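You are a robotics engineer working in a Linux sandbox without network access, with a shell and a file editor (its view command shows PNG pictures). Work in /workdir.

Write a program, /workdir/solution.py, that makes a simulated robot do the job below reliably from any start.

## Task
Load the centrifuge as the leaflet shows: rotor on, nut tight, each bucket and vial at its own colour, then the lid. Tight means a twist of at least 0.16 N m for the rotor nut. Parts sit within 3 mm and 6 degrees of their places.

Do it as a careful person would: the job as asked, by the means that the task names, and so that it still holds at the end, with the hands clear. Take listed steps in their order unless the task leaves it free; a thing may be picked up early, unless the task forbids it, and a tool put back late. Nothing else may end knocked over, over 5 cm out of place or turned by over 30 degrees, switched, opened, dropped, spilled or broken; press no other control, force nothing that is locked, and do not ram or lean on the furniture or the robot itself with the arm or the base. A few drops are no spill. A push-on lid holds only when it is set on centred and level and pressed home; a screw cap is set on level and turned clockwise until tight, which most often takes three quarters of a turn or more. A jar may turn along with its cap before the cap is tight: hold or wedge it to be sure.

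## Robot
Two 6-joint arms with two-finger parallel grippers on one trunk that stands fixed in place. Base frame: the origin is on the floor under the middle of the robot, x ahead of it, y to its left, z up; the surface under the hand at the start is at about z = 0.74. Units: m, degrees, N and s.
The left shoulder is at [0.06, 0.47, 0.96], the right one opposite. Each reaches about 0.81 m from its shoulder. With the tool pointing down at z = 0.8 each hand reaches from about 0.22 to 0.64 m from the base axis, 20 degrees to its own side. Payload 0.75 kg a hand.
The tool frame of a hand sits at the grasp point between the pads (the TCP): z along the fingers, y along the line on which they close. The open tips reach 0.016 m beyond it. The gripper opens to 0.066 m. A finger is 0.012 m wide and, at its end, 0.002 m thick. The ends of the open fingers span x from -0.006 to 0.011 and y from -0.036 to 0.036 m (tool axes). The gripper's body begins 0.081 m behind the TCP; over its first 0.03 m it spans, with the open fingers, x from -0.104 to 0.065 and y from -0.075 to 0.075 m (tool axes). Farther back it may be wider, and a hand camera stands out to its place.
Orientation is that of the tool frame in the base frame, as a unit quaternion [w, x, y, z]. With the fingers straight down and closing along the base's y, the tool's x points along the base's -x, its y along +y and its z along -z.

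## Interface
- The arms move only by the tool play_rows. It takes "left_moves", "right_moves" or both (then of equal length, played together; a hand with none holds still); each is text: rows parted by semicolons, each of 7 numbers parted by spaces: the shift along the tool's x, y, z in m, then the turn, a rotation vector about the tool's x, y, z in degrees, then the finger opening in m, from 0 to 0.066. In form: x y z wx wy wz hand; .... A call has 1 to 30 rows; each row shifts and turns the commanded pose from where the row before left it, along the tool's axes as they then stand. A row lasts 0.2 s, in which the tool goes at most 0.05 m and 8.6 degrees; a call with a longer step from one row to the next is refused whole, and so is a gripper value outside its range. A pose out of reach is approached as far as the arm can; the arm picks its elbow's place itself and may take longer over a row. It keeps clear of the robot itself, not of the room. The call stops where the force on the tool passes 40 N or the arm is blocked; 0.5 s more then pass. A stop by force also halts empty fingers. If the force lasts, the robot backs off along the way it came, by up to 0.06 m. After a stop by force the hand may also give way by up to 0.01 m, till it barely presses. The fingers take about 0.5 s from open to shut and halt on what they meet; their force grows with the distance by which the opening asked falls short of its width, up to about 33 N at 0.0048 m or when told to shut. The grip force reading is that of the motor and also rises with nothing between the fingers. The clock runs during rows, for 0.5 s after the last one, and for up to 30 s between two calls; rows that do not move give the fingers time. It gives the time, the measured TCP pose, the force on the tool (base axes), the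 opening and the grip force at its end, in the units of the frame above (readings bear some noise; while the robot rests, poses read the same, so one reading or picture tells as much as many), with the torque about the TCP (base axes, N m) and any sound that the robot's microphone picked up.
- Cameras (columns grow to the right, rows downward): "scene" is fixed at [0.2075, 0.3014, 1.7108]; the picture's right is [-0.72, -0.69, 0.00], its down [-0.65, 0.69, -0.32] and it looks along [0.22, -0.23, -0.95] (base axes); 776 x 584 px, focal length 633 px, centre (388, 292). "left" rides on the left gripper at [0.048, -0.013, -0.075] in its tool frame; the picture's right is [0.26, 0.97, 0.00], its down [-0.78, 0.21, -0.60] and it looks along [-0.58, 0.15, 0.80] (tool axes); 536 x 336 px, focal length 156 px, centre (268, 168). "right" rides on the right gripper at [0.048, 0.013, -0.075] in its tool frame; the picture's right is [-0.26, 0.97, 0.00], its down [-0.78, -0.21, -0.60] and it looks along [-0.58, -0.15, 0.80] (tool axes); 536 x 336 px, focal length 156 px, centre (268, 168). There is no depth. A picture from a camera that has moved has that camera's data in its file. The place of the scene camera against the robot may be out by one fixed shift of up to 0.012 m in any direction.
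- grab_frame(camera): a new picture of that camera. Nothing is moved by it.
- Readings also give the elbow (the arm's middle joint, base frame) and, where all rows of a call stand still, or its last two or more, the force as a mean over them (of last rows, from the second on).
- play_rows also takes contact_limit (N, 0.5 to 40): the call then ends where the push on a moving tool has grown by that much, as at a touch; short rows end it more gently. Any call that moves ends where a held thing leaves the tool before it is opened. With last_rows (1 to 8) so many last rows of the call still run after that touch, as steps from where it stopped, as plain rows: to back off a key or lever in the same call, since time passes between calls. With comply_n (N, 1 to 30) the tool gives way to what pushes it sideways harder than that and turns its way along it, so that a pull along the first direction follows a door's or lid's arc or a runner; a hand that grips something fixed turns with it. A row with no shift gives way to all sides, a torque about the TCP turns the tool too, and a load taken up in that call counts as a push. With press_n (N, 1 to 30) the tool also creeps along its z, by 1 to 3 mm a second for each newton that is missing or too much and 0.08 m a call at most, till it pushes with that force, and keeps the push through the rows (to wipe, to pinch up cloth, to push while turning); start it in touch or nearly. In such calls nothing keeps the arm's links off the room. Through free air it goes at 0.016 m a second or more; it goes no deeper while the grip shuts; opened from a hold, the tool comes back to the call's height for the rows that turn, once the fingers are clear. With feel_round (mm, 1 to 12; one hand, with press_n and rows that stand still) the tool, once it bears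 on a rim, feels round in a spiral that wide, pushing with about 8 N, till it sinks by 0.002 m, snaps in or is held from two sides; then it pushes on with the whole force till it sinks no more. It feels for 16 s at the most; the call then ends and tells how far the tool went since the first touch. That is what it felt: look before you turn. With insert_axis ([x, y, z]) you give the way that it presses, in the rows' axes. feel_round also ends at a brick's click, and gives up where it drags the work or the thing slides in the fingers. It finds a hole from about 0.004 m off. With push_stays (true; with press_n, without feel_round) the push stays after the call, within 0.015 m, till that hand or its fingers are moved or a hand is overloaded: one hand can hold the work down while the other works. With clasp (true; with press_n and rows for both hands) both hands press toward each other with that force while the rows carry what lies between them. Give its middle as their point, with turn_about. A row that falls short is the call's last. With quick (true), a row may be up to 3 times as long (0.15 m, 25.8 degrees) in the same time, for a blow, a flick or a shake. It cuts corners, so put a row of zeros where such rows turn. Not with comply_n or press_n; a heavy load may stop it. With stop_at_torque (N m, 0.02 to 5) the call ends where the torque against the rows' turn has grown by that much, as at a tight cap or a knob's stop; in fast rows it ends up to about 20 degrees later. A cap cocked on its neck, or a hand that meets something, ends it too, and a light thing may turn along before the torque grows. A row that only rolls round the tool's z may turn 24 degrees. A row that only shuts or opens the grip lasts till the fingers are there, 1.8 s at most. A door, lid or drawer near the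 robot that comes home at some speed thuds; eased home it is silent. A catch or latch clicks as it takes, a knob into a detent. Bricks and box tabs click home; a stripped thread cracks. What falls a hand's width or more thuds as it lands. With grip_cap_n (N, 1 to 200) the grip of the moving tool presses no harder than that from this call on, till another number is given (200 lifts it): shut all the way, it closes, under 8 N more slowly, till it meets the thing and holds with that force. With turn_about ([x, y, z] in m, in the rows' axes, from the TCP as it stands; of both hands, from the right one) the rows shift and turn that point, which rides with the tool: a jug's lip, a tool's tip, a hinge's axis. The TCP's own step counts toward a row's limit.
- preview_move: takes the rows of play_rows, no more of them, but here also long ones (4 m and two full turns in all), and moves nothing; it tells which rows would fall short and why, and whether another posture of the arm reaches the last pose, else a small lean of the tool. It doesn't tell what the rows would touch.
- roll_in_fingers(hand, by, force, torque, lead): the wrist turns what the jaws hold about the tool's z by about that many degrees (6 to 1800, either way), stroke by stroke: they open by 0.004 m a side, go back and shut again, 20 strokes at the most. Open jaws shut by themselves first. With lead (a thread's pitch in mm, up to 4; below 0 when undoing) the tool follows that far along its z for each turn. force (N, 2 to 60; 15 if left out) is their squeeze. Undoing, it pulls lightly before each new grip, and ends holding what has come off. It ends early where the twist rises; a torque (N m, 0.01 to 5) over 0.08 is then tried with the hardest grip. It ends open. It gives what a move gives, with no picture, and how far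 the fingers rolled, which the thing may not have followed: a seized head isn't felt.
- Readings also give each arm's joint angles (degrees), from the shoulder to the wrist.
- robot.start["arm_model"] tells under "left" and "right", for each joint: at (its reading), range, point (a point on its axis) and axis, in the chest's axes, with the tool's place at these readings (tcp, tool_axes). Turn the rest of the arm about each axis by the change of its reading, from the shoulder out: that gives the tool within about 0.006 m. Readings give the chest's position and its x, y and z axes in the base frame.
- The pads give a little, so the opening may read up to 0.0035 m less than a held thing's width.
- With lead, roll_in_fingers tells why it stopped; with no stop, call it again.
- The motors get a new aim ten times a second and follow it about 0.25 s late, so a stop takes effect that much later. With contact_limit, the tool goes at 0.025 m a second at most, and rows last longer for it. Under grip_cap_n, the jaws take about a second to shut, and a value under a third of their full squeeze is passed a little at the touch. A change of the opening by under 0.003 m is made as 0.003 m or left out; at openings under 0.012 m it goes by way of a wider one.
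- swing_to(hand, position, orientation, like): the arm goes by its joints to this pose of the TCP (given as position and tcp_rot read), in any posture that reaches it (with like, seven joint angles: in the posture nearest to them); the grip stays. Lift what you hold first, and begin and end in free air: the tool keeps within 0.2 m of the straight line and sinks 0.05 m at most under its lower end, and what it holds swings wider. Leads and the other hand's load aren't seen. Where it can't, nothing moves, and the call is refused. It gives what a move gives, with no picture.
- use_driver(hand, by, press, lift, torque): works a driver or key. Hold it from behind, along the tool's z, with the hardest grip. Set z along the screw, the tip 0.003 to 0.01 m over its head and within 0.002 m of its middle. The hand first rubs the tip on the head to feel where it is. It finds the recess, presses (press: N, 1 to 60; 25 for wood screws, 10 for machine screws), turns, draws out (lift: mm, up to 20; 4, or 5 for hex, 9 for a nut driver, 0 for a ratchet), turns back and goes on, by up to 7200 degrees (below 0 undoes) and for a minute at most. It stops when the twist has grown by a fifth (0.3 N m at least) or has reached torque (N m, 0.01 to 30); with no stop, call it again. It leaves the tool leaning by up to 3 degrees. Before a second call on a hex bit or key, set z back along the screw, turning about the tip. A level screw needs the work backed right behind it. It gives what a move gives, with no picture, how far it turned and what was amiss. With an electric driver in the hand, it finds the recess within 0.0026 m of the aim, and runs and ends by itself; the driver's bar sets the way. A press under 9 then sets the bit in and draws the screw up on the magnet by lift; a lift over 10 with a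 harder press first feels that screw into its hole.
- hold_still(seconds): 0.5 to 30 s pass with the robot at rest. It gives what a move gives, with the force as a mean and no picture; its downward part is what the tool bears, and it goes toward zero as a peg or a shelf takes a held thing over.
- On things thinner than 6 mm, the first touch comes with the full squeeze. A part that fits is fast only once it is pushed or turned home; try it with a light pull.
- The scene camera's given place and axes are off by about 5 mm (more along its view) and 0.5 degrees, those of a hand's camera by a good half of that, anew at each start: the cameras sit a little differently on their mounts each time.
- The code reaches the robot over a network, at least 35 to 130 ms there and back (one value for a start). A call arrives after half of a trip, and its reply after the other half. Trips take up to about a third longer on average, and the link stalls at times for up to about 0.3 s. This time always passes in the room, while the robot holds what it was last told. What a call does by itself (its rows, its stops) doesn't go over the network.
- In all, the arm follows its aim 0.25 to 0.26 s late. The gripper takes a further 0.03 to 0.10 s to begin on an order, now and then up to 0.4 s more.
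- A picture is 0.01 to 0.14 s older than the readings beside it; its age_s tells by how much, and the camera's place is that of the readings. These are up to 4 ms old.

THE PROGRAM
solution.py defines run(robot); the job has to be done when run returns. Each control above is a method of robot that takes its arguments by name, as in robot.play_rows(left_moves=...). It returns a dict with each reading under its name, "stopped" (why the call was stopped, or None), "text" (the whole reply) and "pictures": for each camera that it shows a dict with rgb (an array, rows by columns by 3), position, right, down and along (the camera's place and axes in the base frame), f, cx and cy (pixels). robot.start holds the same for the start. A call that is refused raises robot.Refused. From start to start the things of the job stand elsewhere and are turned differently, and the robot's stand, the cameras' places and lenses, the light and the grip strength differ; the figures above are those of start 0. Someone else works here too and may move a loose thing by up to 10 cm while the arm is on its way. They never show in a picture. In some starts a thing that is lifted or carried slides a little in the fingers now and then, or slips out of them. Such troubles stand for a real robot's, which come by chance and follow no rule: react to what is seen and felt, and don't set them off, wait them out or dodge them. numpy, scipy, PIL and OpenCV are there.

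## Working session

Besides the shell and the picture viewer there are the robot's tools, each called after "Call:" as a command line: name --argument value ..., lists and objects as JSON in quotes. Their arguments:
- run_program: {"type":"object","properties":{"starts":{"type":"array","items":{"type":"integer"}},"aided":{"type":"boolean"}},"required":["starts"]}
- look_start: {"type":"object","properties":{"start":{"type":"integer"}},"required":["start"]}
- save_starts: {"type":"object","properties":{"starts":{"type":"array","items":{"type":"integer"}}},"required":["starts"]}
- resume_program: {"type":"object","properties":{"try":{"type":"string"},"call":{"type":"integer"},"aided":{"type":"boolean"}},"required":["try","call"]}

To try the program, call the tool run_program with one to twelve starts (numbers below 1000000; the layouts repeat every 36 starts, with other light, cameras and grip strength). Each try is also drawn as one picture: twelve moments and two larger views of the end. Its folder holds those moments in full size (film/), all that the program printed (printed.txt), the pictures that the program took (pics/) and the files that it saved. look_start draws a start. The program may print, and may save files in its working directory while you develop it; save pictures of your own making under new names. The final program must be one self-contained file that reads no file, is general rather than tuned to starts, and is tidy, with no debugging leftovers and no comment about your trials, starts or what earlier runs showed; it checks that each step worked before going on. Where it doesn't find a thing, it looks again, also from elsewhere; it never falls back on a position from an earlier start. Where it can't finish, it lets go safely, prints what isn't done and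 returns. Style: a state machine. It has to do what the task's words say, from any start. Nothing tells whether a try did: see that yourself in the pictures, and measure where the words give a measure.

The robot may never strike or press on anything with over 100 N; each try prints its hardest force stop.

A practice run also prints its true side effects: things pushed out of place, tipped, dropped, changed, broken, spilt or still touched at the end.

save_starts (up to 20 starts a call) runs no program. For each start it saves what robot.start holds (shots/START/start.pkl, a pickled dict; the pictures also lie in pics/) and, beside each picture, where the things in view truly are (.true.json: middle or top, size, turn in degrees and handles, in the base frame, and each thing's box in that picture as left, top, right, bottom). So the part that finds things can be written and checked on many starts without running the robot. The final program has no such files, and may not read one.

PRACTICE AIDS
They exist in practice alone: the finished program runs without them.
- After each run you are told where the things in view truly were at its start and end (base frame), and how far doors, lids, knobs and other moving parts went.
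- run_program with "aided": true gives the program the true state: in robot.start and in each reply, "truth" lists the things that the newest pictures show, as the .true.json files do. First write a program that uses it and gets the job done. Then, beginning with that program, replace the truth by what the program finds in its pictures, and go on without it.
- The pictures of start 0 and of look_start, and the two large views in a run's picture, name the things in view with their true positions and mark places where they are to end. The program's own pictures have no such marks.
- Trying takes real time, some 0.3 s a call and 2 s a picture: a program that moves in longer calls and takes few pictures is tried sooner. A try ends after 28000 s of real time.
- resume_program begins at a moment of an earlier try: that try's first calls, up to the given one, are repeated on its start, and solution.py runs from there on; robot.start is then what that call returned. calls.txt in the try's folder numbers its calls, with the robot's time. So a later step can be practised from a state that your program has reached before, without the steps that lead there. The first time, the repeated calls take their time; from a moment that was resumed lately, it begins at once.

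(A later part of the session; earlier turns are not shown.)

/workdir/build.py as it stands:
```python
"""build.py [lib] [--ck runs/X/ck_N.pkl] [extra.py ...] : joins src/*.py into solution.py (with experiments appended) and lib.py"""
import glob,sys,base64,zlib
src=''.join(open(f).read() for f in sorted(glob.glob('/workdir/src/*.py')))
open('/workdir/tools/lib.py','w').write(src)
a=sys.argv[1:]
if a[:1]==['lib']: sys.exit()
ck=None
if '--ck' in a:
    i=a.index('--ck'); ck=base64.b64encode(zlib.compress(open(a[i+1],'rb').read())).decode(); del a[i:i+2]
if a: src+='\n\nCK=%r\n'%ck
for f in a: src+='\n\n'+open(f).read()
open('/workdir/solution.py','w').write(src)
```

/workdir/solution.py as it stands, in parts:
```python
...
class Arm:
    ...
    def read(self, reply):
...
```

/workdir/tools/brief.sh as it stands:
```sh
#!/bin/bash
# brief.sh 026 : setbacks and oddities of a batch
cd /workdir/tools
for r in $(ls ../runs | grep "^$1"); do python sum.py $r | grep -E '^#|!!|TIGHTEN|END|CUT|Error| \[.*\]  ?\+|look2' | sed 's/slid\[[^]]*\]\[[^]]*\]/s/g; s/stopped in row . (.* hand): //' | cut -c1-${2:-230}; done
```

Call:
resume_program --try "033_start672" --call 75 --aided true

```text
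start 672: the program ran to its end; ended at 432 s after 195 calls; force stops 0; side effects: none; picture: runs/038_start672/film.png
truly, at the start (base frame, m): white centrifuge middle [0.498, 0.055, 0.814], turned -92.0 degrees; rotor middle [0.606, -0.151, 0.762], turned 29.0 degrees; red bucket middle [0.441, -0.103, 0.773], turned 88.0 degrees; red vial middle [0.418, 0.206, 0.78], turned 88.0 degrees; red bucket middle [0.32, -0.131, 0.773], turned 132.0 degrees; red vial middle [0.346, 0.237, 0.78], turned -155.0 degrees; blue bucket middle [0.406, -0.28, 0.753], turned 8.0 degrees; blue vial middle [0.341, 0.301, 0.78], turned -49.0 degrees; blue bucket middle [0.379, -0.101, 0.773], turned 88.0 degrees; blue vial middle [0.42, 0.258, 0.78], turned 88.0 degrees; centrifuge lid middle [0.55, 0.265, 0.778], turned 88.0 degrees; rotor nut middle [0.359, 0.344, 0.758], turned -32.0 degrees; green kit board middle [0.476, 0.056, 0.758], turned -92.0 degrees; sample label middle [0.536, -0.335, 0.815], turned -90.0 degrees; label feeder middle [0.571, -0.335, 0.777], turned -90.0 degrees; brown mailer left inner wall middle [0.415, -0.431, 0.741], turned to 0.0 degrees (shut 90.0, open 0.0)
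truly, at the end (base frame, m): white centrifuge middle [0.498, 0.055, 0.814], turned -92.0 degrees; rotor middle [0.511, 0.055, 0.854], turned 88.0 degrees; red bucket middle [0.441, -0.103, 0.773], turned 88.0 degrees; red vial middle [0.418, 0.206, 0.78], turned 88.0 degrees; red bucket middle [0.32, -0.131, 0.773], turned 132.0 degrees; red vial middle [0.346, 0.237, 0.78], turned -155.0 degrees; blue bucket middle [0.406, -0.28, 0.753], turned 8.0 degrees; blue vial middle [0.341, 0.301, 0.78], turned -49.0 degrees; blue bucket middle [0.379, -0.101, 0.773], turned 88.0 degrees; blue vial middle [0.42, 0.258, 0.78], turned 88.0 degrees; centrifuge lid middle [0.55, 0.265, 0.778], turned 88.0 degrees; rotor nut middle [0.511, 0.055, 0.874], turned -3.0 degrees; green kit board middle [0.476, 0.056, 0.758], turned -92.0 degrees; brown mailer left front ear middle [0.318, -0.505, 0.741], turned to -0.0 degrees (shut 90.0, open 0.0); brown mailer left wall top middle [0.415, -0.465, 0.741], turned to 0.0 degrees (shut 90.0, open 0.0); brown mailer left inner wall middle [0.415, -0.431, 0.741], turned to 0.0 degrees (shut 90.0, open 0.0)
truly, parts that move: brown mailer left inner wall turns from 90 (shut) to 0 (open) degrees: 0 at the start, 0 to 0 on the way, 0 at the end; brown mailer left front ear turns from 90 (shut) to 0 (open) degrees: -0 at the start, -0 to -0 on the way, -0 at the end; brown mailer left wall top turns from 90 (shut) to 0 (open) degrees: 0 at the start, 0 to 0 on the way, 0 at the end
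stroke 0.175 True 8; stroke 0.175 True 4; stroke 0.35 False -3; stroke 0.35 False -3; 
undone 22
10: 0.26 0.29 13; 20: 0.38 0.41 5; 24: 0.23 0.26 5; 28: 0.15 0.18 5; 32: 0.14 0.16 5; 36: 0.26 0.28 5; 40: 0.24 0.25 5; 44: 0.20 0.20 5; 48: 0.15 0.15 4; 52: 0.11 0.11 4; 56: 0.12 0.12 4; 60: 0.19 0.19 4; 64: 0.30 0.31 4; 68: 0.31 0.33 4; 72: 0.27 0.28 4; 76: 0.19 0.21 4; 80: 0.27 0.30 4; 84: 0.31 0.35 4; 88: 0.33 0.36 3; 92: 0.38 0.42 1; 96: 0.41 0.46 -3; 100: 0.32 0.37 -3; Not done, as x. Not in place: blue bucket, blue bucket, red bucket, red bucket, blue vial, blue vial, red vial, red vial, lid.
```

```bash
cd /workdir; python build.py exp/harness.py; python -c "import ast;ast.parse(open('solution.py').read())"; cp -r src src_backup_039
```

```text
(no output)
```

Call:
run_program --starts '[674,675,676,677,678,679,680,681,682,683,667,659]'

```text
start 674: the program ran to its end; ended at 836 s after 484 calls; force stops 0; side effects: none; picture: runs/039_start674/film.png
truly, at the start (base frame, m): white centrifuge middle [0.518, 0.091, 0.814], turned -91.0 degrees; rotor middle [0.582, -0.11, 0.762], turned -56.0 degrees; red bucket middle [0.464, -0.069, 0.773], turned 89.0 degrees; red vial middle [0.43, 0.216, 0.78], turned 20.0 degrees; red bucket middle [0.289, -0.161, 0.753], turned 95.0 degrees; red vial middle [0.341, 0.237, 0.78], turned 107.0 degrees; blue bucket middle [0.464, -0.134, 0.773], turned 89.0 degrees; blue vial middle [0.386, 0.292, 0.78], turned 89.0 degrees; blue bucket middle [0.34, -0.034, 0.773], turned -178.0 degrees; blue vial middle [0.436, 0.292, 0.78], turned 89.0 degrees; centrifuge lid middle [0.566, 0.301, 0.778], turned 89.0 degrees; rotor nut middle [0.446, 0.353, 0.758], turned -56.0 degrees; green kit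 board middle [0.496, 0.091, 0.758], turned -91.0 degrees; sample label middle [0.536, -0.335, 0.815], turned -90.0 degrees; label feeder middle [0.571, -0.335, 0.777], turned -90.0 degrees; green lead middle [0.589, 0.445, 0.743]
truly, at the end (base frame, m): white centrifuge middle [0.518, 0.091, 0.814], turned -91.0 degrees; rotor middle [0.531, 0.091, 0.854], turned -91.0 degrees; red bucket middle [0.53, 0.051, 0.839], turned 39.0 degrees; red vial middle [0.531, 0.051, 0.85], turned 11.0 degrees; red bucket middle [0.531, 0.131, 0.839], turned -109.0 degrees; red vial middle [0.531, 0.131, 0.85], turned 107.0 degrees; blue bucket middle [0.492, 0.091, 0.839], turned -171.0 degrees; blue vial middle [0.491, 0.091, 0.85], turned 79.0 degrees; blue bucket middle [0.572, 0.09, 0.839], turned -140.0 degrees; blue vial middle [0.572, 0.09, 0.85], turned 60.0 degrees; centrifuge lid middle [0.532, 0.089, 0.883], turned 69.0 degrees; rotor nut middle [0.531, 0.091, 0.874], turned -86.0 degrees; brown mailer left front ear middle [0.318, -0.505, 0.741], turned to -0.0 degrees (shut 90.0, open 0.0); brown mailer left wall top middle [0.415, -0.465, 0.741], turned to 0.0 degrees (shut 90.0, open 0.0); brown mailer left inner wall middle [0.415, -0.431, 0.741], turned to 0.0 degrees (shut 90.0, open 0.0); brown mailer left outer wall middle [0.415, -0.5, 0.741], turned to 0.0 degrees (shut 90.0, open 0.0)
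truly, parts that move: brown mailer left front ear turns from 90 (shut) to 0 (open) degrees: -0 at the start, -0 to -0 on the way, -0 at the end; brown mailer left wall top turns from 90 (shut) to 0 (open) degrees: 0 at the start, 0 to 0 on the way, 0 at the end; brown mailer left inner wall turns from 90 (shut) to 0 (open) degrees: 0 at the start, 0 to 0 on the way, 0 at the end; brown mailer left outer wall turns from 90 (shut) to 0 (open) degrees: 0 at the start, 0 to 0 on the way, 0 at the end; brown mailer front wall turns from 90 (shut) to 0 (open) degrees: 0 at the start, 0 to 0 on the way, 0 at the end

start 675: the program ran to its end; ended at 748 s after 456 calls; force stops 0; side effects: none; picture: runs/039_start675/film.png
truly, at the start (base frame, m): white centrifuge middle [0.522, 0.114, 0.814], turned -96.0 degrees; rotor middle [0.565, -0.092, 0.762], turned -61.0 degrees; red bucket middle [0.452, -0.039, 0.773], turned 84.0 degrees; red vial middle [0.387, 0.245, 0.78], turned 171.0 degrees; red bucket middle [0.328, -0.134, 0.773], turned -4.0 degrees; red vial middle [0.33, 0.305, 0.748], turned 81.0 degrees; blue bucket middle [0.401, -0.144, 0.773], turned -164.0 degrees; blue vial middle [0.375, 0.363, 0.78], turned 66.0 degrees; blue bucket middle [0.314, 0.016, 0.763], turned 44.0 degrees; blue vial middle [0.461, 0.322, 0.78], turned 84.0 degrees; centrifuge lid middle [0.591, 0.318, 0.778], turned 84.0 degrees; rotor nut middle [0.418, 0.402, 0.758], turned -36.0 degrees; green kit board middle [0.5, 0.116, 0.758], turned -96.0 degrees; sample label middle [0.536, -0.285, 0.815], turned -90.0 degrees; green lead middle [0.589, 0.495, 0.743]; label feeder middle [0.571, -0.285, 0.777], turned -90.0 degrees
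truly, at the end (base frame, m): white centrifuge middle [0.523, 0.113, 0.814], turned -96.0 degrees; rotor middle [0.535, 0.112, 0.854], turned -97.0 degrees; red bucket middle [0.531, 0.073, 0.839], turned 33.0 degrees; red vial middle [0.53, 0.073, 0.85], turned 171.0 degrees; red bucket middle [0.539, 0.152, 0.839], turned 14.0 degrees; red vial middle [0.539, 0.152, 0.85], turned -92.0 degrees; blue bucket middle [0.495, 0.116, 0.839], turned -132.0 degrees; blue vial middle [0.496, 0.116, 0.85], turned 46.0 degrees; blue bucket middle [0.574, 0.108, 0.839], turned 82.0 degrees; blue vial middle [0.574, 0.107, 0.85], turned 43.0 degrees; centrifuge lid middle [0.536, 0.112, 0.883], turned 64.0 degrees; rotor nut middle [0.535, 0.112, 0.874], turned -34.0 degrees; brown mailer front wall middle [0.317, -0.59, 0.741], turned to 0.0 degrees (shut 90.0, open 0.0); brown mailer right front ear middle [0.318, -0.725, 0.741], turned to -0.0 degrees (shut 90.0, open 0.0); brown mailer middle [0.415, -0.59, 0.741], turned -90.0 degrees; brown mailer right outer wall middle [0.415, -0.73, 0.741], turned to 0.0 degrees (shut 90.0, open 0.0)
truly, parts that move: brown mailer left front ear turns from 90 (shut) to 0 (open) degrees: -0 at the start, -0 to -0 on the way, -0 at the end; brown mailer left outer wall turns from 90 (shut) to 0 (open) degrees: 0 at the start, 0 to 0 on the way, 0 at the end; brown mailer left wall top turns from 90 (shut) to 0 (open) degrees: 0 at the start, 0 to 0 on the way, 0 at the end; brown mailer front wall turns from 90 (shut) to 0 (open) degrees: 0 at the start, 0 to 0 on the way, 0 at the end; brown mailer left inner wall turns from 90 (shut) to 0 (open) degrees: 0 at the start, 0 to 0 on the way, 0 at the end; brown mailer right outer wall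 turns from 90 (shut) to 0 (open) degrees: 0 at the start, 0 to 0 on the way, 0 at the end; brown mailer right wall top turns from 90 (shut) to 0 (open) degrees: 0 at the start, 0 to 0 on the way, 0 at the end; brown mailer right front ear turns from 90 (shut) to 0 (open) degrees: -0 at the start, -0 to -0 on the way, -0 at the end

start 676: the program ran to its end; ended at 788 s after 480 calls; force stops 0; side effects: none; picture: runs/039_start676/film.png
truly, at the start (base frame, m): white centrifuge middle [0.472, 0.051, 0.814], turned -91.0 degrees; rotor middle [0.534, -0.15, 0.762], turned -56.0 degrees; red bucket middle [0.417, -0.109, 0.773], turned 89.0 degrees; red vial middle [0.389, 0.2, 0.78], turned 89.0 degrees; red bucket middle [0.335, -0.216, 0.773], turned 62.0 degrees; red vial middle [0.311, 0.188, 0.78], turned -46.0 degrees; blue bucket middle [0.392, -0.231, 0.773], turned 131.0 degrees; blue vial middle [0.34, 0.252, 0.78], turned 89.0 degrees; blue bucket middle [0.355, -0.108, 0.773], turned 89.0 degrees; blue vial middle [0.436, 0.222, 0.78], turned -129.0 degrees; centrifuge lid middle [0.602, 0.295, 0.776], turned 10.0 degrees; rotor nut middle [0.377, 0.314, 0.758], turned 89.0 degrees; green kit board middle [0.449, 0.051, 0.758], turned -91.0 degrees; sample label middle [0.536, -0.335, 0.815], turned -90.0 degrees; label feeder middle [0.571, -0.335, 0.777], turned -90.0 degrees; brown mailer left inner wall middle [0.415, -0.431, 0.741], turned to 0.0 degrees (shut 90.0, open 0.0)
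truly, at the end (base frame, m): white centrifuge middle [0.472, 0.051, 0.814], turned -91.0 degrees; rotor middle [0.484, 0.05, 0.854], turned -89.0 degrees; red bucket middle [0.485, 0.011, 0.839], turned 96.0 degrees; red vial middle [0.485, 0.012, 0.85], turned 67.0 degrees; red bucket middle [0.484, 0.091, 0.839], turned 65.0 degrees; red vial middle [0.484, 0.091, 0.85], turned -36.0 degrees; blue bucket middle [0.445, 0.05, 0.839], turned -161.0 degrees; blue vial middle [0.445, 0.05, 0.85], turned 78.0 degrees; blue bucket middle [0.524, 0.052, 0.839], turned 144.0 degrees; blue vial middle [0.525, 0.052, 0.85], turned -137.0 degrees; centrifuge lid middle [0.485, 0.05, 0.883], turned -40.0 degrees; rotor nut middle [0.484, 0.051, 0.874], turned 109.0 degrees; brown mailer left front ear middle [0.318, -0.505, 0.741], turned to -0.0 degrees (shut 90.0, open 0.0); brown mailer left wall top middle [0.415, -0.465, 0.741], turned to 0.0 degrees (shut 90.0, open 0.0); brown mailer left inner wall middle [0.415, -0.431, 0.741], turned to 0.0 degrees (shut 90.0, open 0.0); brown mailer left outer wall middle [0.415, -0.5, 0.741], turned to 0.0 degrees (shut 90.0, open 0.0)
truly, parts that move: brown mailer left inner wall turns from 90 (shut) to 0 (open) degrees: 0 at the start, 0 to 0 on the way, 0 at the end; brown mailer left front ear turns from 90 (shut) to 0 (open) degrees: -0 at the start, -0 to -0 on the way, -0 at the end; brown mailer left wall top turns from 90 (shut) to 0 (open) degrees: 0 at the start, 0 to 0 on the way, 0 at the end; brown mailer left outer wall turns from 90 (shut) to 0 (open) degrees: 0 at the start, 0 to 0 on the way, 0 at the end; brown mailer front wall turns from 90 (shut) to 0 (open) degrees: 0 at the start, 0 to 0 on the way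, 0 at the end

start 677: the program ran to its end; ended at 838 s after 495 calls; force stops 0; side effects: none; picture: runs/039_start677/film.png
truly, at the start (base frame, m): white centrifuge middle [0.479, -0.137, 0.814], turned -88.0 degrees; rotor middle [0.55, -0.335, 0.762], turned -53.0 degrees; red bucket middle [0.431, -0.299, 0.773], turned 92.0 degrees; red vial middle [0.391, 0.008, 0.78], turned 92.0 degrees; red bucket middle [0.263, -0.345, 0.753], turned -76.0 degrees; red vial middle [0.295, 0.0, 0.78], turned -77.0 degrees; blue bucket middle [0.433, -0.364, 0.773], turned 92.0 degrees; blue vial middle [0.367, 0.123, 0.78], turned 120.0 degrees; blue bucket middle [0.365, -0.268, 0.773], turned -177.0 degrees; blue vial middle [0.389, 0.06, 0.78], turned 92.0 degrees; centrifuge lid middle [0.53, 0.096, 0.778], turned -15.0 degrees; rotor nut middle [0.359, 0.168, 0.752], turned -6.0 degrees; green kit board middle [0.457, -0.138, 0.758], turned -88.0 degrees; sample label middle [0.536, -0.535, 0.815], turned -90.0 degrees; label feeder middle [0.571, -0.535, 0.777], turned -90.0 degrees; centrifuge leaflet middle [0.787, -0.162, 0.873], turned -89.0 degrees
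truly, at the end (base frame, m): white centrifuge middle [0.479, -0.137, 0.814], turned -88.0 degrees; rotor middle [0.492, -0.137, 0.854], turned -88.0 degrees; red bucket middle [0.491, -0.098, 0.839], turned 121.0 degrees; red vial middle [0.494, -0.178, 0.85], turned 68.0 degrees; red bucket middle [0.494, -0.178, 0.839], turned 97.0 degrees; red vial middle [0.491, -0.098, 0.85], turned -112.0 degrees; blue bucket middle [0.532, -0.137, 0.839], turned 103.0 degrees; blue vial middle [0.452, -0.139, 0.85], turned 100.0 degrees; blue bucket middle [0.452, -0.139, 0.839], turned -167.0 degrees; blue vial middle [0.532, -0.137, 0.85], turned 62.0 degrees; centrifuge lid middle [0.492, -0.135, 0.883], turned -104.0 degrees; rotor nut middle [0.492, -0.137, 0.874], turned -112.0 degrees; sample label middle [0.536, -0.535, 0.815], turned -90.0 degrees; brown mailer left inner wall middle [0.415, -0.631, 0.741], turned to 0.0 degrees (shut 90.0, open 0.0); brown mailer left wall top middle [0.415, -0.665, 0.741], turned to 0.0 degrees (shut 90.0, open 0.0); label feeder middle [0.571, -0.535, 0.777], turned -90.0 degrees
truly, parts that move: brown mailer left inner wall turns from 90 (shut) to 0 (open) degrees: 0 at the start, 0 to 0 on the way, 0 at the end; brown mailer left wall top turns from 90 (shut) to 0 (open) degrees: 0 at the start, 0 to 0 on the way, 0 at the end; brown mailer left outer wall turns from 90 (shut) to 0 (open) degrees: 0 at the start, 0 to 0 on the way, 0 at the end; brown mailer left front ear turns from 90 (shut) to 0 (open) degrees: -0 at the start, -0 to -0 on the way, -0 at the end; brown mailer front wall turns from 90 (shut) to 0 (open) degrees: 0 at the start, 0 to 0 on the way, 0 at the end

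start 678: the program ran to its end; ended at 761 s after 489 calls; force stops 0; side effects: none; picture: runs/039_start678/film.png
truly, at the start (base frame, m): white centrifuge middle [0.527, 0.11, 0.814], turned -90.0 degrees; rotor middle [0.6, -0.077, 0.762], turned -170.0 degrees; red bucket middle [0.475, -0.051, 0.773], turned 90.0 degrees; red vial middle [0.442, 0.257, 0.78], turned 90.0 degrees; red bucket middle [0.366, -0.169, 0.773], turned -46.0 degrees; red vial middle [0.392, 0.257, 0.78], turned 90.0 degrees; blue bucket middle [0.464, -0.155, 0.773], turned -135.0 degrees; blue vial middle [0.35, 0.314, 0.78], turned 150.0 degrees; blue bucket middle [0.365, -0.035, 0.773], turned 65.0 degrees; blue vial middle [0.442, 0.309, 0.78], turned 90.0 degrees; centrifuge lid middle [0.589, 0.34, 0.778], turned -152.0 degrees; rotor nut middle [0.416, 0.39, 0.758], turned -163.0 degrees; green kit board middle [0.505, 0.109, 0.758], turned -90.0 degrees
truly, at the end (base frame, m): white centrifuge middle [0.527, 0.11, 0.814], turned -90.0 degrees; rotor middle [0.539, 0.11, 0.854], turned -90.0 degrees; red bucket middle [0.54, 0.069, 0.839], turned 36.0 degrees; red vial middle [0.54, 0.069, 0.85], turned 89.0 degrees; red bucket middle [0.54, 0.15, 0.839], turned -14.0 degrees; red vial middle [0.54, 0.15, 0.85], turned 90.0 degrees; blue bucket middle [0.5, 0.111, 0.839], turned 109.0 degrees; blue vial middle [0.5, 0.111, 0.85], turned 141.0 degrees; blue bucket middle [0.579, 0.11, 0.839], turned 101.0 degrees; blue vial middle [0.579, 0.109, 0.85], turned 88.0 degrees; centrifuge lid middle [0.541, 0.11, 0.883], turned 178.0 degrees; rotor nut middle [0.54, 0.11, 0.874], turned 130.0 degrees; brown mailer left front ear middle [0.368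, -0.455, 0.741], turned to -0.0 degrees (shut 90.0, open 0.0); brown mailer front wall middle [0.367, -0.59, 0.741], turned to 0.0 degrees (shut 90.0, open 0.0); brown mailer left outer wall middle [0.465, -0.45, 0.741], turned to 0.0 degrees (shut 90.0, open 0.0); brown mailer left wall top middle [0.465, -0.415, 0.741], turned to 0.0 degrees (shut 90.0, open 0.0)
truly, parts that move: brown mailer left front ear turns from 90 (shut) to 0 (open) degrees: -0 at the start, -0 to -0 on the way, -0 at the end; brown mailer front wall turns from 90 (shut) to 0 (open) degrees: 0 at the start, 0 to 0 on the way, 0 at the end; brown mailer left outer wall turns from 90 (shut) to 0 (open) degrees: 0 at the start, 0 to 0 on the way, 0 at the end; brown mailer left inner wall turns from 90 (shut) to 0 (open) degrees: 0 at the start, 0 to 0 on the way, 0 at the end; brown mailer left wall top turns from 90 (shut) to 0 (open) degrees: 0 at the start, 0 to 0 on the way, 0 at the end; brown mailer right outer wall turns from 90 (shut) to 0 (open) degrees: 0 at the start, 0 to 0 on the way, 0 at the end; brown mailer right inner wall turns from 90 (shut) to 0 (open) degrees: 0 at the start, 0 to 0 on the way, 0 at the end; brown mailer left back ear turns from 90 (shut) to 0 (open) degrees: 0 at the start, 0 to 0 on the way, 0 at the end

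start 679: the program ran to its end; ended at 793 s after 441 calls; force stops 0; side effects: none; picture: runs/039_start679/film.png
truly, at the start (base frame, m): white centrifuge middle [0.489, -0.151, 0.814], turned -89.0 degrees; rotor middle [0.575, -0.377, 0.762], turned 79.0 degrees; red bucket middle [0.471, -0.325, 0.773], turned -22.0 degrees; red vial middle [0.403, -0.004, 0.78], turned 91.0 degrees; red bucket middle [0.421, -0.444, 0.773], turned -15.0 degrees; red vial middle [0.334, -0.038, 0.78], turned -72.0 degrees; blue bucket middle [0.438, -0.377, 0.773], turned 91.0 degrees; blue vial middle [0.309, 0.078, 0.78], turned -36.0 degrees; blue bucket middle [0.327, -0.324, 0.773], turned 134.0 degrees; blue vial middle [0.403, 0.048, 0.78], turned 91.0 degrees; centrifuge lid middle [0.601, 0.081, 0.777], turned -19.0 degrees; rotor nut middle [0.354, 0.113, 0.758], turned -99.0 degrees; green kit board middle [0.466, -0.151, 0.758], turned -89.0 degrees; sample label middle [0.536, -0.535, 0.815], turned -90.0 degrees; label feeder middle [0.571, -0.535, 0.777], turned -90.0 degrees; green lead middle [0.589, 0.245, 0.743]
truly, at the end (base frame, m): white centrifuge middle [0.489, -0.151, 0.814], turned -90.0 degrees; rotor middle [0.502, -0.151, 0.854], turned 90.0 degrees; red bucket middle [0.501, -0.111, 0.839], turned 8.0 degrees; red vial middle [0.501, -0.111, 0.85], turned 80.0 degrees; red bucket middle [0.503, -0.191, 0.839], turned 34.0 degrees; red vial middle [0.503, -0.192, 0.85], turned -102.0 degrees; blue bucket middle [0.541, -0.151, 0.839], turned 101.0 degrees; blue vial middle [0.541, -0.151, 0.85], turned -66.0 degrees; blue bucket middle [0.463, -0.151, 0.839], turned 146.0 degrees; blue vial middle [0.463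, -0.151, 0.85], turned 70.0 degrees; centrifuge lid middle [0.502, -0.15, 0.883], turned -79.0 degrees; rotor nut middle [0.502, -0.151, 0.874], turned -180.0 degrees; sample label middle [0.536, -0.535, 0.815], turned -90.0 degrees; brown mailer left inner wall middle [0.415, -0.631, 0.741], turned to 0.0 degrees (shut 90.0, open 0.0); brown mailer left wall top middle [0.415, -0.665, 0.741], turned to 0.0 degrees (shut 90.0, open 0.0); brown mailer left front ear middle [0.318, -0.705, 0.741], turned to -0.0 degrees (shut 90.0, open 0.0)
truly, parts that move: brown mailer left inner wall turns from 90 (shut) to 0 (open) degrees: 0 at the start, 0 to 0 on the way, 0 at the end; brown mailer left wall top turns from 90 (shut) to 0 (open) degrees: 0 at the start, 0 to 0 on the way, 0 at the end; brown mailer left front ear turns from 90 (shut) to 0 (open) degrees: -0 at the start, -0 to -0 on the way, -0 at the end; brown mailer left outer wall turns from 90 (shut) to 0 (open) degrees: 0 at the start, 0 to 0 on the way, 0 at the end; brown mailer front wall turns from 90 (shut) to 0 (open) degrees: 0 at the start, 0 to 0 on the way, 0 at the end; brown mailer left back ear turns from 90 (shut) to 0 (open) degrees: 0 at the start, 0 to 0 on the way, 0 at the end

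start 680: the program ran to its end; ended at 771 s after 461 calls; force stops 0; side effects: none; picture: runs/039_start680/film.png
truly, at the start (base frame, m): white centrifuge middle [0.523, -0.047, 0.814], turned -89.0 degrees; rotor middle [0.591, -0.247, 0.762], turned -54.0 degrees; red bucket middle [0.473, -0.208, 0.773], turned 91.0 degrees; red vial middle [0.437, 0.1, 0.78], turned 91.0 degrees; red bucket middle [0.413, -0.32, 0.773], turned 91.0 degrees; red vial middle [0.352, 0.088, 0.78], turned 0.0 degrees; blue bucket middle [0.473, -0.273, 0.773], turned 91.0 degrees; blue vial middle [0.272, 0.132, 0.77], turned -3.0 degrees; blue bucket middle [0.366, -0.207, 0.773], turned -160.0 degrees; blue vial middle [0.437, 0.152, 0.78], turned 91.0 degrees; centrifuge lid middle [0.609, 0.198, 0.778], turned -175.0 degrees; rotor nut middle [0.441, 0.242, 0.758], turned 126.0 degrees; green kit board middle [0.501, -0.048, 0.758], turned -89.0 degrees; sample label middle [0.536, -0.435, 0.815], turned -90.0 degrees; label feeder middle [0.571, -0.435, 0.777], turned -90.0 degrees; brown mailer left inner wall middle [0.415, -0.531, 0.741], turned to 0.0 degrees (shut 90.0, open 0.0)
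truly, at the end (base frame, m): white centrifuge middle [0.524, -0.047, 0.814], turned -89.0 degrees; rotor middle [0.536, -0.048, 0.854], turned -89.0 degrees; red bucket middle [0.535, -0.008, 0.839], turned 91.0 degrees; red vial middle [0.537, -0.088, 0.85], turned 91.0 degrees; red bucket middle [0.536, -0.088, 0.839], turned 125.0 degrees; red vial middle [0.535, -0.009, 0.85], turned -11.0 degrees; blue bucket middle [0.576, -0.048, 0.839], turned 40.0 degrees; blue vial middle [0.576, -0.047, 0.85], turned -53.0 degrees; blue bucket middle [0.495, -0.047, 0.839], turned -160.0 degrees; blue vial middle [0.495, -0.047, 0.85], turned 0.0 degrees; centrifuge lid middle [0.538, -0.047, 0.883], turned 115.0 degrees; rotor nut middle [0.536, -0.047, 0.874], turned -145.0 degrees; sample label middle [0.536, -0.435, 0.815], turned -90.0 degrees; brown mailer left inner wall middle [0.415, -0.531, 0.741], turned to 0.0 degrees (shut 90.0, open 0.0); brown mailer left front ear middle [0.318, -0.605, 0.741], turned to -0.0 degrees (shut 90.0, open 0.0); brown mailer left wall top middle [0.415, -0.565, 0.741], turned to 0.0 degrees (shut 90.0, open 0.0)
truly, parts that move: brown mailer left inner wall turns from 90 (shut) to 0 (open) degrees: 0 at the start, 0 to 0 on the way, 0 at the end; brown mailer left front ear turns from 90 (shut) to 0 (open) degrees: -0 at the start, -0 to -0 on the way, -0 at the end; brown mailer left wall top turns from 90 (shut) to 0 (open) degrees: 0 at the start, 0 to 0 on the way, 0 at the end; brown mailer left outer wall turns from 90 (shut) to 0 (open) degrees: 0 at the start, 0 to 0 on the way, 0 at the end; brown mailer front wall turns from 90 (shut) to 0 (open) degrees: 0 at the start, 0 to 0 on the way, 0 at the end

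start 681: the program ran to its end; ended at 909 s after 566 calls; force stops 0; side effects: none; picture: runs/039_start681/film.png
truly, at the start (base frame, m): white centrifuge middle [0.517, -0.026, 0.814], turned -89.0 degrees; rotor middle [0.586, -0.225, 0.762], turned -54.0 degrees; red bucket middle [0.467, -0.187, 0.773], turned 91.0 degrees; red vial middle [0.431, 0.121, 0.78], turned 91.0 degrees; red bucket middle [0.412, -0.287, 0.773], turned -54.0 degrees; red vial middle [0.302, 0.153, 0.748], turned -96.0 degrees; blue bucket middle [0.468, -0.252, 0.773], turned 91.0 degrees; blue vial middle [0.322, 0.238, 0.77], turned -160.0 degrees; blue bucket middle [0.368, -0.181, 0.773], turned 93.0 degrees; blue vial middle [0.397, 0.209, 0.78], turned -27.0 degrees; centrifuge lid middle [0.56, 0.185, 0.778], turned 91.0 degrees; rotor nut middle [0.409, 0.261, 0.758], turned 97.0 degrees; green kit board middle [0.495, -0.027, 0.758], turned -89.0 degrees; sample label middle [0.536, -0.435, 0.815], turned -90.0 degrees; green lead middle [0.589, 0.345, 0.743]
truly, at the end (base frame, m): white centrifuge middle [0.518, -0.026, 0.814], turned -89.0 degrees; rotor middle [0.53, -0.026, 0.854], turned -91.0 degrees; red bucket middle [0.531, 0.014, 0.839], turned 136.0 degrees; red vial middle [0.532, 0.015, 0.85], turned 105.0 degrees; red bucket middle [0.529, -0.067, 0.839], turned -15.0 degrees; red vial middle [0.529, -0.067, 0.85], turned 65.0 degrees; blue bucket middle [0.57, -0.028, 0.839], turned 62.0 degrees; blue vial middle [0.569, -0.028, 0.85], turned 167.0 degrees; blue bucket middle [0.49, -0.026, 0.839], turned 109.0 degrees; blue vial middle [0.49, -0.026, 0.85], turned -7.0 degrees; centrifuge lid middle [0.532, -0.026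, 0.883], turned 91.0 degrees; rotor nut middle [0.53, -0.026, 0.874], turned 131.0 degrees; sample label middle [0.536, -0.435, 0.815], turned -90.0 degrees; brown mailer left inner wall middle [0.415, -0.531, 0.741], turned to 0.0 degrees (shut 90.0, open 0.0); brown mailer left front ear middle [0.318, -0.605, 0.741], turned to -0.0 degrees (shut 90.0, open 0.0); brown mailer left wall top middle [0.415, -0.565, 0.741], turned to 0.0 degrees (shut 90.0, open 0.0)
truly, parts that move: brown mailer left inner wall turns from 90 (shut) to 0 (open) degrees: 0 at the start, 0 to 0 on the way, 0 at the end; brown mailer left front ear turns from 90 (shut) to 0 (open) degrees: -0 at the start, -0 to -0 on the way, -0 at the end; brown mailer left wall top turns from 90 (shut) to 0 (open) degrees: 0 at the start, 0 to 0 on the way, 0 at the end; brown mailer front wall turns from 90 (shut) to 0 (open) degrees: 0 at the start, 0 to 0 on the way, 0 at the end; brown mailer left outer wall turns from 90 (shut) to 0 (open) degrees: 0 at the start, 0 to 0 on the way, 0 at the end

start 682: the program ran to its end; ended at 1104 s after 678 calls; force stops 0; side effects: none; picture: runs/039_start682/film.png
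truly, at the start (base frame, m): white centrifuge middle [0.52, -0.009, 0.814], turned -89.0 degrees; rotor middle [0.59, -0.207, 0.762], turned -54.0 degrees; red bucket middle [0.471, -0.17, 0.773], turned 91.0 degrees; red vial middle [0.432, 0.137, 0.78], turned 91.0 degrees; red bucket middle [0.427, -0.267, 0.773], turned 87.0 degrees; red vial middle [0.338, 0.113, 0.78], turned 49.0 degrees; blue bucket middle [0.461, -0.349, 0.753], turned -120.0 degrees; blue vial middle [0.334, 0.216, 0.78], turned 151.0 degrees; blue bucket middle [0.345, -0.189, 0.773], turned 26.0 degrees; blue vial middle [0.431, 0.189, 0.78], turned 91.0 degrees; centrifuge lid middle [0.56, 0.203, 0.778], turned 91.0 degrees; rotor nut middle [0.416, 0.251, 0.758], turned 91.0 degrees; green kit board middle [0.497, -0.009, 0.758], turned -89.0 degrees; green lead middle [0.589, 0.345, 0.743]; sample label middle [0.536, -0.435, 0.815], turned -90.0 degrees
truly, at the end (base frame, m): white centrifuge middle [0.52, -0.009, 0.814], turned -89.0 degrees; rotor middle [0.533, -0.008, 0.854], turned -88.0 degrees; red bucket middle [0.535, -0.048, 0.839], turned 86.0 degrees; red vial middle [0.533, 0.031, 0.85], turned 93.0 degrees; red bucket middle [0.532, 0.031, 0.839], turned 126.0 degrees; red vial middle [0.535, -0.047, 0.85], turned 30.0 degrees; blue bucket middle [0.494, -0.01, 0.839], turned -116.0 degrees; blue vial middle [0.494, -0.01, 0.85], turned 171.0 degrees; blue bucket middle [0.573, -0.008, 0.839], turned -89.0 degrees; blue vial middle [0.573, -0.008, 0.85], turned 10.0 degrees; centrifuge lid middle [0.534, -0.009, 0.883], turned 71.0 degrees; rotor nut middle [0.533, -0.008, 0.874], turned 116.0 degrees; sample label middle [0.536, -0.435, 0.815], turned -90.0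 degrees; brown mailer left inner wall middle [0.415, -0.531, 0.741], turned to 0.0 degrees (shut 90.0, open 0.0); brown mailer left front ear middle [0.318, -0.605, 0.741], turned to -0.0 degrees (shut 90.0, open 0.0); brown mailer left wall top middle [0.415, -0.565, 0.741], turned to 0.0 degrees (shut 90.0, open 0.0)
truly, parts that move: brown mailer left inner wall turns from 90 (shut) to 0 (open) degrees: 0 at the start, 0 to 0 on the way, 0 at the end; brown mailer left front ear turns from 90 (shut) to 0 (open) degrees: -0 at the start, -0 to -0 on the way, -0 at the end; brown mailer left wall top turns from 90 (shut) to 0 (open) degrees: 0 at the start, 0 to 0 on the way, 0 at the end; brown mailer front wall turns from 90 (shut) to 0 (open) degrees: 0 at the start, 0 to 0 on the way, 0 at the end; brown mailer left outer wall turns from 90 (shut) to 0 (open) degrees: 0 at the start, 0 to 0 on the way, 0 at the end

start 683: the program ran to its end; ended at 795 s after 476 calls; force stops 0; side effects: none; picture: runs/039_start683/film.png
truly, at the start (base frame, m): white centrifuge middle [0.519, 0.151, 0.814], turned -91.0 degrees; rotor middle [0.57, -0.062, 0.762], turned -18.0 degrees; red bucket middle [0.464, -0.009, 0.773], turned 89.0 degrees; red vial middle [0.436, 0.3, 0.78], turned 89.0 degrees; red bucket middle [0.433, -0.145, 0.773], turned -75.0 degrees; red vial middle [0.326, 0.298, 0.77], turned -130.0 degrees; blue bucket middle [0.463, -0.074, 0.773], turned 89.0 degrees; blue vial middle [0.353, 0.343, 0.78], turned 54.0 degrees; blue bucket middle [0.373, 0.016, 0.773], turned -55.0 degrees; blue vial middle [0.437, 0.352, 0.78], turned 89.0 degrees; centrifuge lid middle [0.585, 0.375, 0.778], turned -109.0 degrees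; rotor nut middle [0.329, 0.442, 0.75], turned -79.0 degrees; green kit board middle [0.496, 0.151, 0.758], turned -91.0 degrees; sample label middle [0.586, -0.235, 0.815], turned -90.0 degrees; green lead middle [0.639, 0.545, 0.743]
truly, at the end (base frame, m): white centrifuge middle [0.519, 0.151, 0.814], turned -91.0 degrees; rotor middle [0.531, 0.151, 0.854], turned 89.0 degrees; red bucket middle [0.531, 0.111, 0.839], turned 31.0 degrees; red vial middle [0.532, 0.111, 0.85], turned 69.0 degrees; red bucket middle [0.532, 0.19, 0.839], turned -66.0 degrees; red vial middle [0.532, 0.19, 0.85], turned -129.0 degrees; blue bucket middle [0.491, 0.151, 0.839], turned 110.0 degrees; blue vial middle [0.491, 0.151, 0.85], turned 44.0 degrees; blue bucket middle [0.571, 0.15, 0.839], turned -36.0 degrees; blue vial middle [0.571, 0.149, 0.85], turned 80.0 degrees; centrifuge lid middle [0.533, 0.15, 0.883], turned -130.0 degrees; rotor nut middle [0.531, 0.15, 0.874], turned 148.0 degrees; brown mailer left front ear middle [0.368, -0.405, 0.741], turned to -0.0 degrees (shut 90.0, open 0.0); brown mailer front wall middle [0.367, -0.54, 0.741], turned to 0.0 degrees (shut 90.0, open 0.0); brown mailer left outer wall middle [0.465, -0.4, 0.741], turned to 0.0 degrees (shut 90.0, open 0.0); brown mailer middle [0.465, -0.54, 0.741], turned -90.0 degrees
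truly, parts that move: brown mailer left front ear turns from 90 (shut) to 0 (open) degrees: -0 at the start, -0 to -0 on the way, -0 at the end; brown mailer front wall turns from 90 (shut) to 0 (open) degrees: 0 at the start, 0 to 0 on the way, 0 at the end; brown mailer left outer wall turns from 90 (shut) to 0 (open) degrees: 0 at the start, 0 to 0 on the way, 0 at the end; brown mailer left inner wall turns from 90 (shut) to 0 (open) degrees: 0 at the start, 0 to 0 on the way, 0 at the end; brown mailer left wall top turns from 90 (shut) to 0 (open) degrees: 0 at the start, 0 to 0 on the way, 0 at the end; brown mailer right front ear turns from 90 (shut) to 0 (open) degrees: -0 at the start, -0 to -0 on the way, -0 at the end; brown mailer right outer wall turns from 90 (shut) to 0 (open) degrees: 0 at the start, 0 to 0 on the way, 0 at the end; brown mailer right wall top turns from 90 (shut) to 0 (open) degrees: 0 at the start, 0 to 0 on the way, 0 at the end

start 667: the program ran to its end; ended at 991 s after 547 calls; force stops 0; side effects: none; picture: runs/039_start667/film.png
truly, at the start (base frame, m): white centrifuge middle [0.452, -0.092, 0.814], turned -86.0 degrees; rotor middle [0.531, -0.287, 0.762], turned -51.0 degrees; red bucket middle [0.41, -0.255, 0.773], turned 94.0 degrees; red vial middle [0.405, 0.05, 0.759], turned 138.0 degrees; red bucket middle [0.289, -0.378, 0.773], turned -79.0 degrees; red vial middle [0.373, 0.012, 0.758], turned -84.0 degrees; blue bucket middle [0.401, -0.391, 0.773], turned 154.0 degrees; blue vial middle [0.318, 0.133, 0.78], turned -81.0 degrees; blue bucket middle [0.306, -0.268, 0.773], turned 129.0 degrees; blue vial middle [0.386, 0.122, 0.78], turned -78.0 degrees; centrifuge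 lid middle [0.517, 0.116, 0.778], turned -175.0 degrees; rotor nut middle [0.34, 0.199, 0.758], turned -131.0 degrees; sample label middle [0.486, -0.485, 0.815], turned -90.0 degrees; green kit board middle [0.43, -0.093, 0.758], turned -86.0 degrees; label feeder middle [0.521, -0.485, 0.777], turned -90.0 degrees; green lead middle [0.539, 0.295, 0.743]
truly, at the end (base frame, m): white centrifuge middle [0.452, -0.091, 0.814], turned -86.0 degrees; rotor middle [0.465, -0.091, 0.854], turned -85.0 degrees; red bucket middle [0.461, -0.052, 0.839], turned 126.0 degrees; red vial middle [0.46, -0.052, 0.85], turned -3.0 degrees; red bucket middle [0.468, -0.13, 0.839], turned -6.0 degrees; red vial middle [0.467, -0.13, 0.85], turned -123.0 degrees; blue bucket middle [0.505, -0.088, 0.839], turned 176.0 degrees; blue vial middle [0.505, -0.088, 0.85], turned -99.0 degrees; blue bucket middle [0.425, -0.094, 0.839], turned 131.0 degrees; blue vial middle [0.425, -0.094, 0.85], turned -98.0 degrees; centrifuge lid middle [0.466, -0.09, 0.883], turned 145.0 degrees; rotor nut middle [0.465, -0.091, 0.874], turned -81.0 degrees; sample label middle [0.486, -0.485, 0.815], turned -90.0 degrees; brown mailer left inner wall middle [0.365, -0.581, 0.741], turned to 0.0 degrees (shut 90.0, open 0.0); brown mailer left wall top middle [0.365, -0.615, 0.741], turned to 0.0 degrees (shut 90.0, open 0.0); label feeder middle [0.521, -0.485, 0.777], turned -90.0 degrees
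truly, parts that move: brown mailer left inner wall turns from 90 (shut) to 0 (open) degrees: 0 at the start, 0 to 0 on the way, 0 at the end; brown mailer left wall top turns from 90 (shut) to 0 (open) degrees: 0 at the start, 0 to 0 on the way, 0 at the end; brown mailer left front ear turns from 90 (shut) to 0 (open) degrees: -0 at the start, -0 to -0 on the way, -0 at the end; brown mailer front wall turns from 90 (shut) to 0 (open) degrees: 0 at the start, 0 to 0 on the way, 0 at the end; brown mailer left outer wall turns from 90 (shut) to 0 (open) degrees: 0 at the start, 0 to 0 on the way, 0 at the end

start 659: the program ran to its end; ended at 767 s after 454 calls; force stops 0; side effects: none; picture: runs/039_start659/film.png
truly, at the start (base frame, m): white centrifuge middle [0.477, 0.106, 0.814], turned -96.0 degrees; rotor middle [0.566, -0.099, 0.762], turned -158.0 degrees; red bucket middle [0.408, -0.047, 0.773], turned 84.0 degrees; red vial middle [0.408, 0.262, 0.78], turned 84.0 degrees; red bucket middle [0.323, -0.167, 0.773], turned -8.0 degrees; red vial middle [0.318, 0.287, 0.78], turned -111.0 degrees; blue bucket middle [0.379, -0.168, 0.773], turned -8.0 degrees; blue vial middle [0.288, 0.349, 0.748], turned 80.0 degrees; blue bucket middle [0.284, -0.026, 0.773], turned -95.0 degrees; blue vial middle [0.414, 0.314, 0.78], turned 84.0 degrees; centrifuge lid middle [0.544, 0.311, 0.778], turned 84.0 degrees; rotor nut middle [0.349, 0.367, 0.758], turned -156.0 degrees; green kit board middle [0.454, 0.109, 0.758], turned -96.0 degrees; sample label middle [0.536, -0.285, 0.815], turned -90.0 degrees; label feeder middle [0.571, -0.285, 0.777], turned -90.0 degrees; brown mailer left inner wall middle [0.415, -0.381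, 0.741], turned to 0.0 degrees (shut 90.0, open 0.0)
truly, at the end (base frame, m): white centrifuge middle [0.477, 0.106, 0.814], turned -96.0 degrees; rotor middle [0.489, 0.105, 0.854], turned -97.0 degrees; red bucket middle [0.485, 0.065, 0.839], turned 20.0 degrees; red vial middle [0.485, 0.065, 0.85], turned 63.0 degrees; red bucket middle [0.493, 0.145, 0.839], turned 11.0 degrees; red vial middle [0.492, 0.145, 0.85], turned -112.0 degrees; blue bucket middle [0.449, 0.111, 0.839], turned 95.0 degrees; blue vial middle [0.449, 0.111, 0.85], turned 21.0 degrees; blue bucket middle [0.529, 0.101, 0.839], turned -65.0 degrees; blue vial middle [0.529, 0.102, 0.85], turned 75.0 degrees; centrifuge lid middle [0.49, 0.104, 0.883], turned 64.0 degrees; rotor nut middle [0.489, 0.105, 0.874], turned -166.0 degrees; brown mailer left front ear middle [0.318, -0.455, 0.741], turned to -0.0 degrees (shut 90.0, open 0.0); brown mailer left outer wall middle [0.415, -0.45, 0.741], turned to 0.0 degrees (shut 90.0, open 0.0); brown mailer left wall top middle [0.415, -0.415, 0.741], turned to 0.0 degrees (shut 90.0, open 0.0); brown mailer front wall middle [0.317, -0.59, 0.741], turned to 0.0 degrees (shut 90.0, open 0.0)
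truly, parts that move: brown mailer left inner wall turns from 90 (shut) to 0 (open) degrees: 0 at the start, 0 to 0 on the way, 0 at the end; brown mailer left front ear turns from 90 (shut) to 0 (open) degrees: -0 at the start, -0 to -0 on the way, -0 at the end; brown mailer left outer wall turns from 90 (shut) to 0 (open) degrees: 0 at the start, 0 to 0 on the way, 0 at the end; brown mailer left wall top turns from 90 (shut) to 0 (open) degrees: 0 at the start, 0 to 0 on the way, 0 at the end; brown mailer front wall turns from 90 (shut) to 0 (open) degrees: 0 at the start, 0 to 0 on the way, 0 at the end; brown mailer right outer wall turns from 90 (shut) to 0 (open) degrees: 0 at the start, 0 to 0 on the way, 0 at the end; brown mailer right front ear turns from 90 (shut) to 0 (open) degrees: -0 at the start, -0 to -0 on the way, -0 at the end
```

```bash
cd /workdir && ls && bash tools/brief.sh 039 2>&1 | head -150
```

```text
ba1.pkl
ba2.pkl
build.py
exp
pics
runs
shots
solution.py
src
src_backup_039
src_ctx4
start0
tools
view
# 039_start659
86 TIGHTEN stop@176 stop@182
454 END real 1275 of 1405 []
# 039_start667
14 rotor R7/0.2 (-0.3 -0.4 18) (-0.5 -0.4 1) !!39: there is no way to take the rotor nut to its place
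41 SURVEY  - [] + [rotor nut[-70 297 8] t0 d512]
95 TIGHTEN stop@192 stop@198
547 END real 1548 of 1772 ['there is no 
# 039_start674
92 TIGHTEN stop@202 stop@208 stop@213 stop@218
484 END real 1398 of 1542 []
# 039_start675
70 rotor nut L15/0.9  - [rotor nut[-115 273 8] t0 d0] + [rotor nut[-69 251 8] t0 d845]
98 TIGHTEN stop@189 stop@196
456 END real 1258 of 1393 []
# 039_start676
67 TIGHTEN stop@187 stop@194 stop@204
480 END real 1313 of 1430 []
# 039_start677
96 TIGHTEN stop@186 stop@198
495 END real 1401 of 1571 []
# 039_start678
88 TIGHTEN stop@199 stop@214
228 SURVEY  - [blue bucket[ -41 -264 23] t0 d761] + [blue bucket[ 30 -267 13] t83 d628]
489 END real 1351 of 1477 []
# 039_start679
48 rotor nut R30/2.5 !!54: the rotor nut is not where it was
62 rotor nut R30/5.4 !!66: the rotor nut is not where it was
99 TIGHTEN stop@189 stop@196
441 END real 1271 of 1394 ['the rotor nu
# 039_start680
65 TIGHTEN stop@202 stop@208 stop@218
461 END real 1303 of 1407 []
# 039_start681
0 SURVEY  - [rotor nut[-81 287 12] t89 d333] + [rotor nut[-82 289 8] t0 d603]
14 rotor R30/2.8  - [rotor[ 89 -200 12] t0 d0] + [rotor[ 63 -183 12] t0 d1023]
69 TIGHTEN stop@257 stop@264
566 END real 1500 of 1669 []
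# 039_start682
75 TIGHTEN stop@298 stop@315 stop@330 stop@335
563 red vial L23/2.1  - [lid[ 68 211 28] t0 d537] + [] s (0.7 -0.1 39) (3.1 -0.5 1)
616 blue vial L23/3.0 (0.6 -0.6 36) (1.2 0.0 3)  - [] + [lid[ 68 211 28] t0 d539]
678 END real 1750 of 1943 []
# 039_start683
0 SURVEY  - [] + [red vial[-172 145 20] t0 d192]
110 TIGHTEN stop@201 stop@208
476 END real 1306 of 1440 []
```

```bash
cd /workdir && cat build.py && wc -l src/* && ls runs | tail -5
```

```text
"""build.py [lib] [--ck runs/X/ck_N.pkl] [extra.py ...] : joins src/*.py into solution.py (with experiments appended) and lib.py"""
import glob,sys,base64,zlib
src=''.join(open(f).read() for f in sorted(glob.glob('/workdir/src/*.py')))
open('/workdir/tools/lib.py','w').write(src)
a=sys.argv[1:]
if a[:1]==['lib']: sys.exit()
ck=None
if '--ck' in a:
    i=a.index('--ck'); ck=base64.b64encode(zlib.compress(open(a[i+1],'rb').read())).decode(); del a[i:i+2]
if a: src+='\n\nCK=%r\n'%ck
for f in a: src+='\n\n'+open(f).read()
open('/workdir/solution.py','w').write(src)
  166 src/10_geometry.py
  279 src/20_vision.py
   69 src/30_kit.py
  167 src/40_parts.py
  247 src/45_search.py
  297 src/50_arm.py
  164 src/60_plan.py
  204 src/70_cell.py
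  411 src/80_job.py
 2004 total
039_start679
039_start680
039_start681
039_start682
039_start683
```

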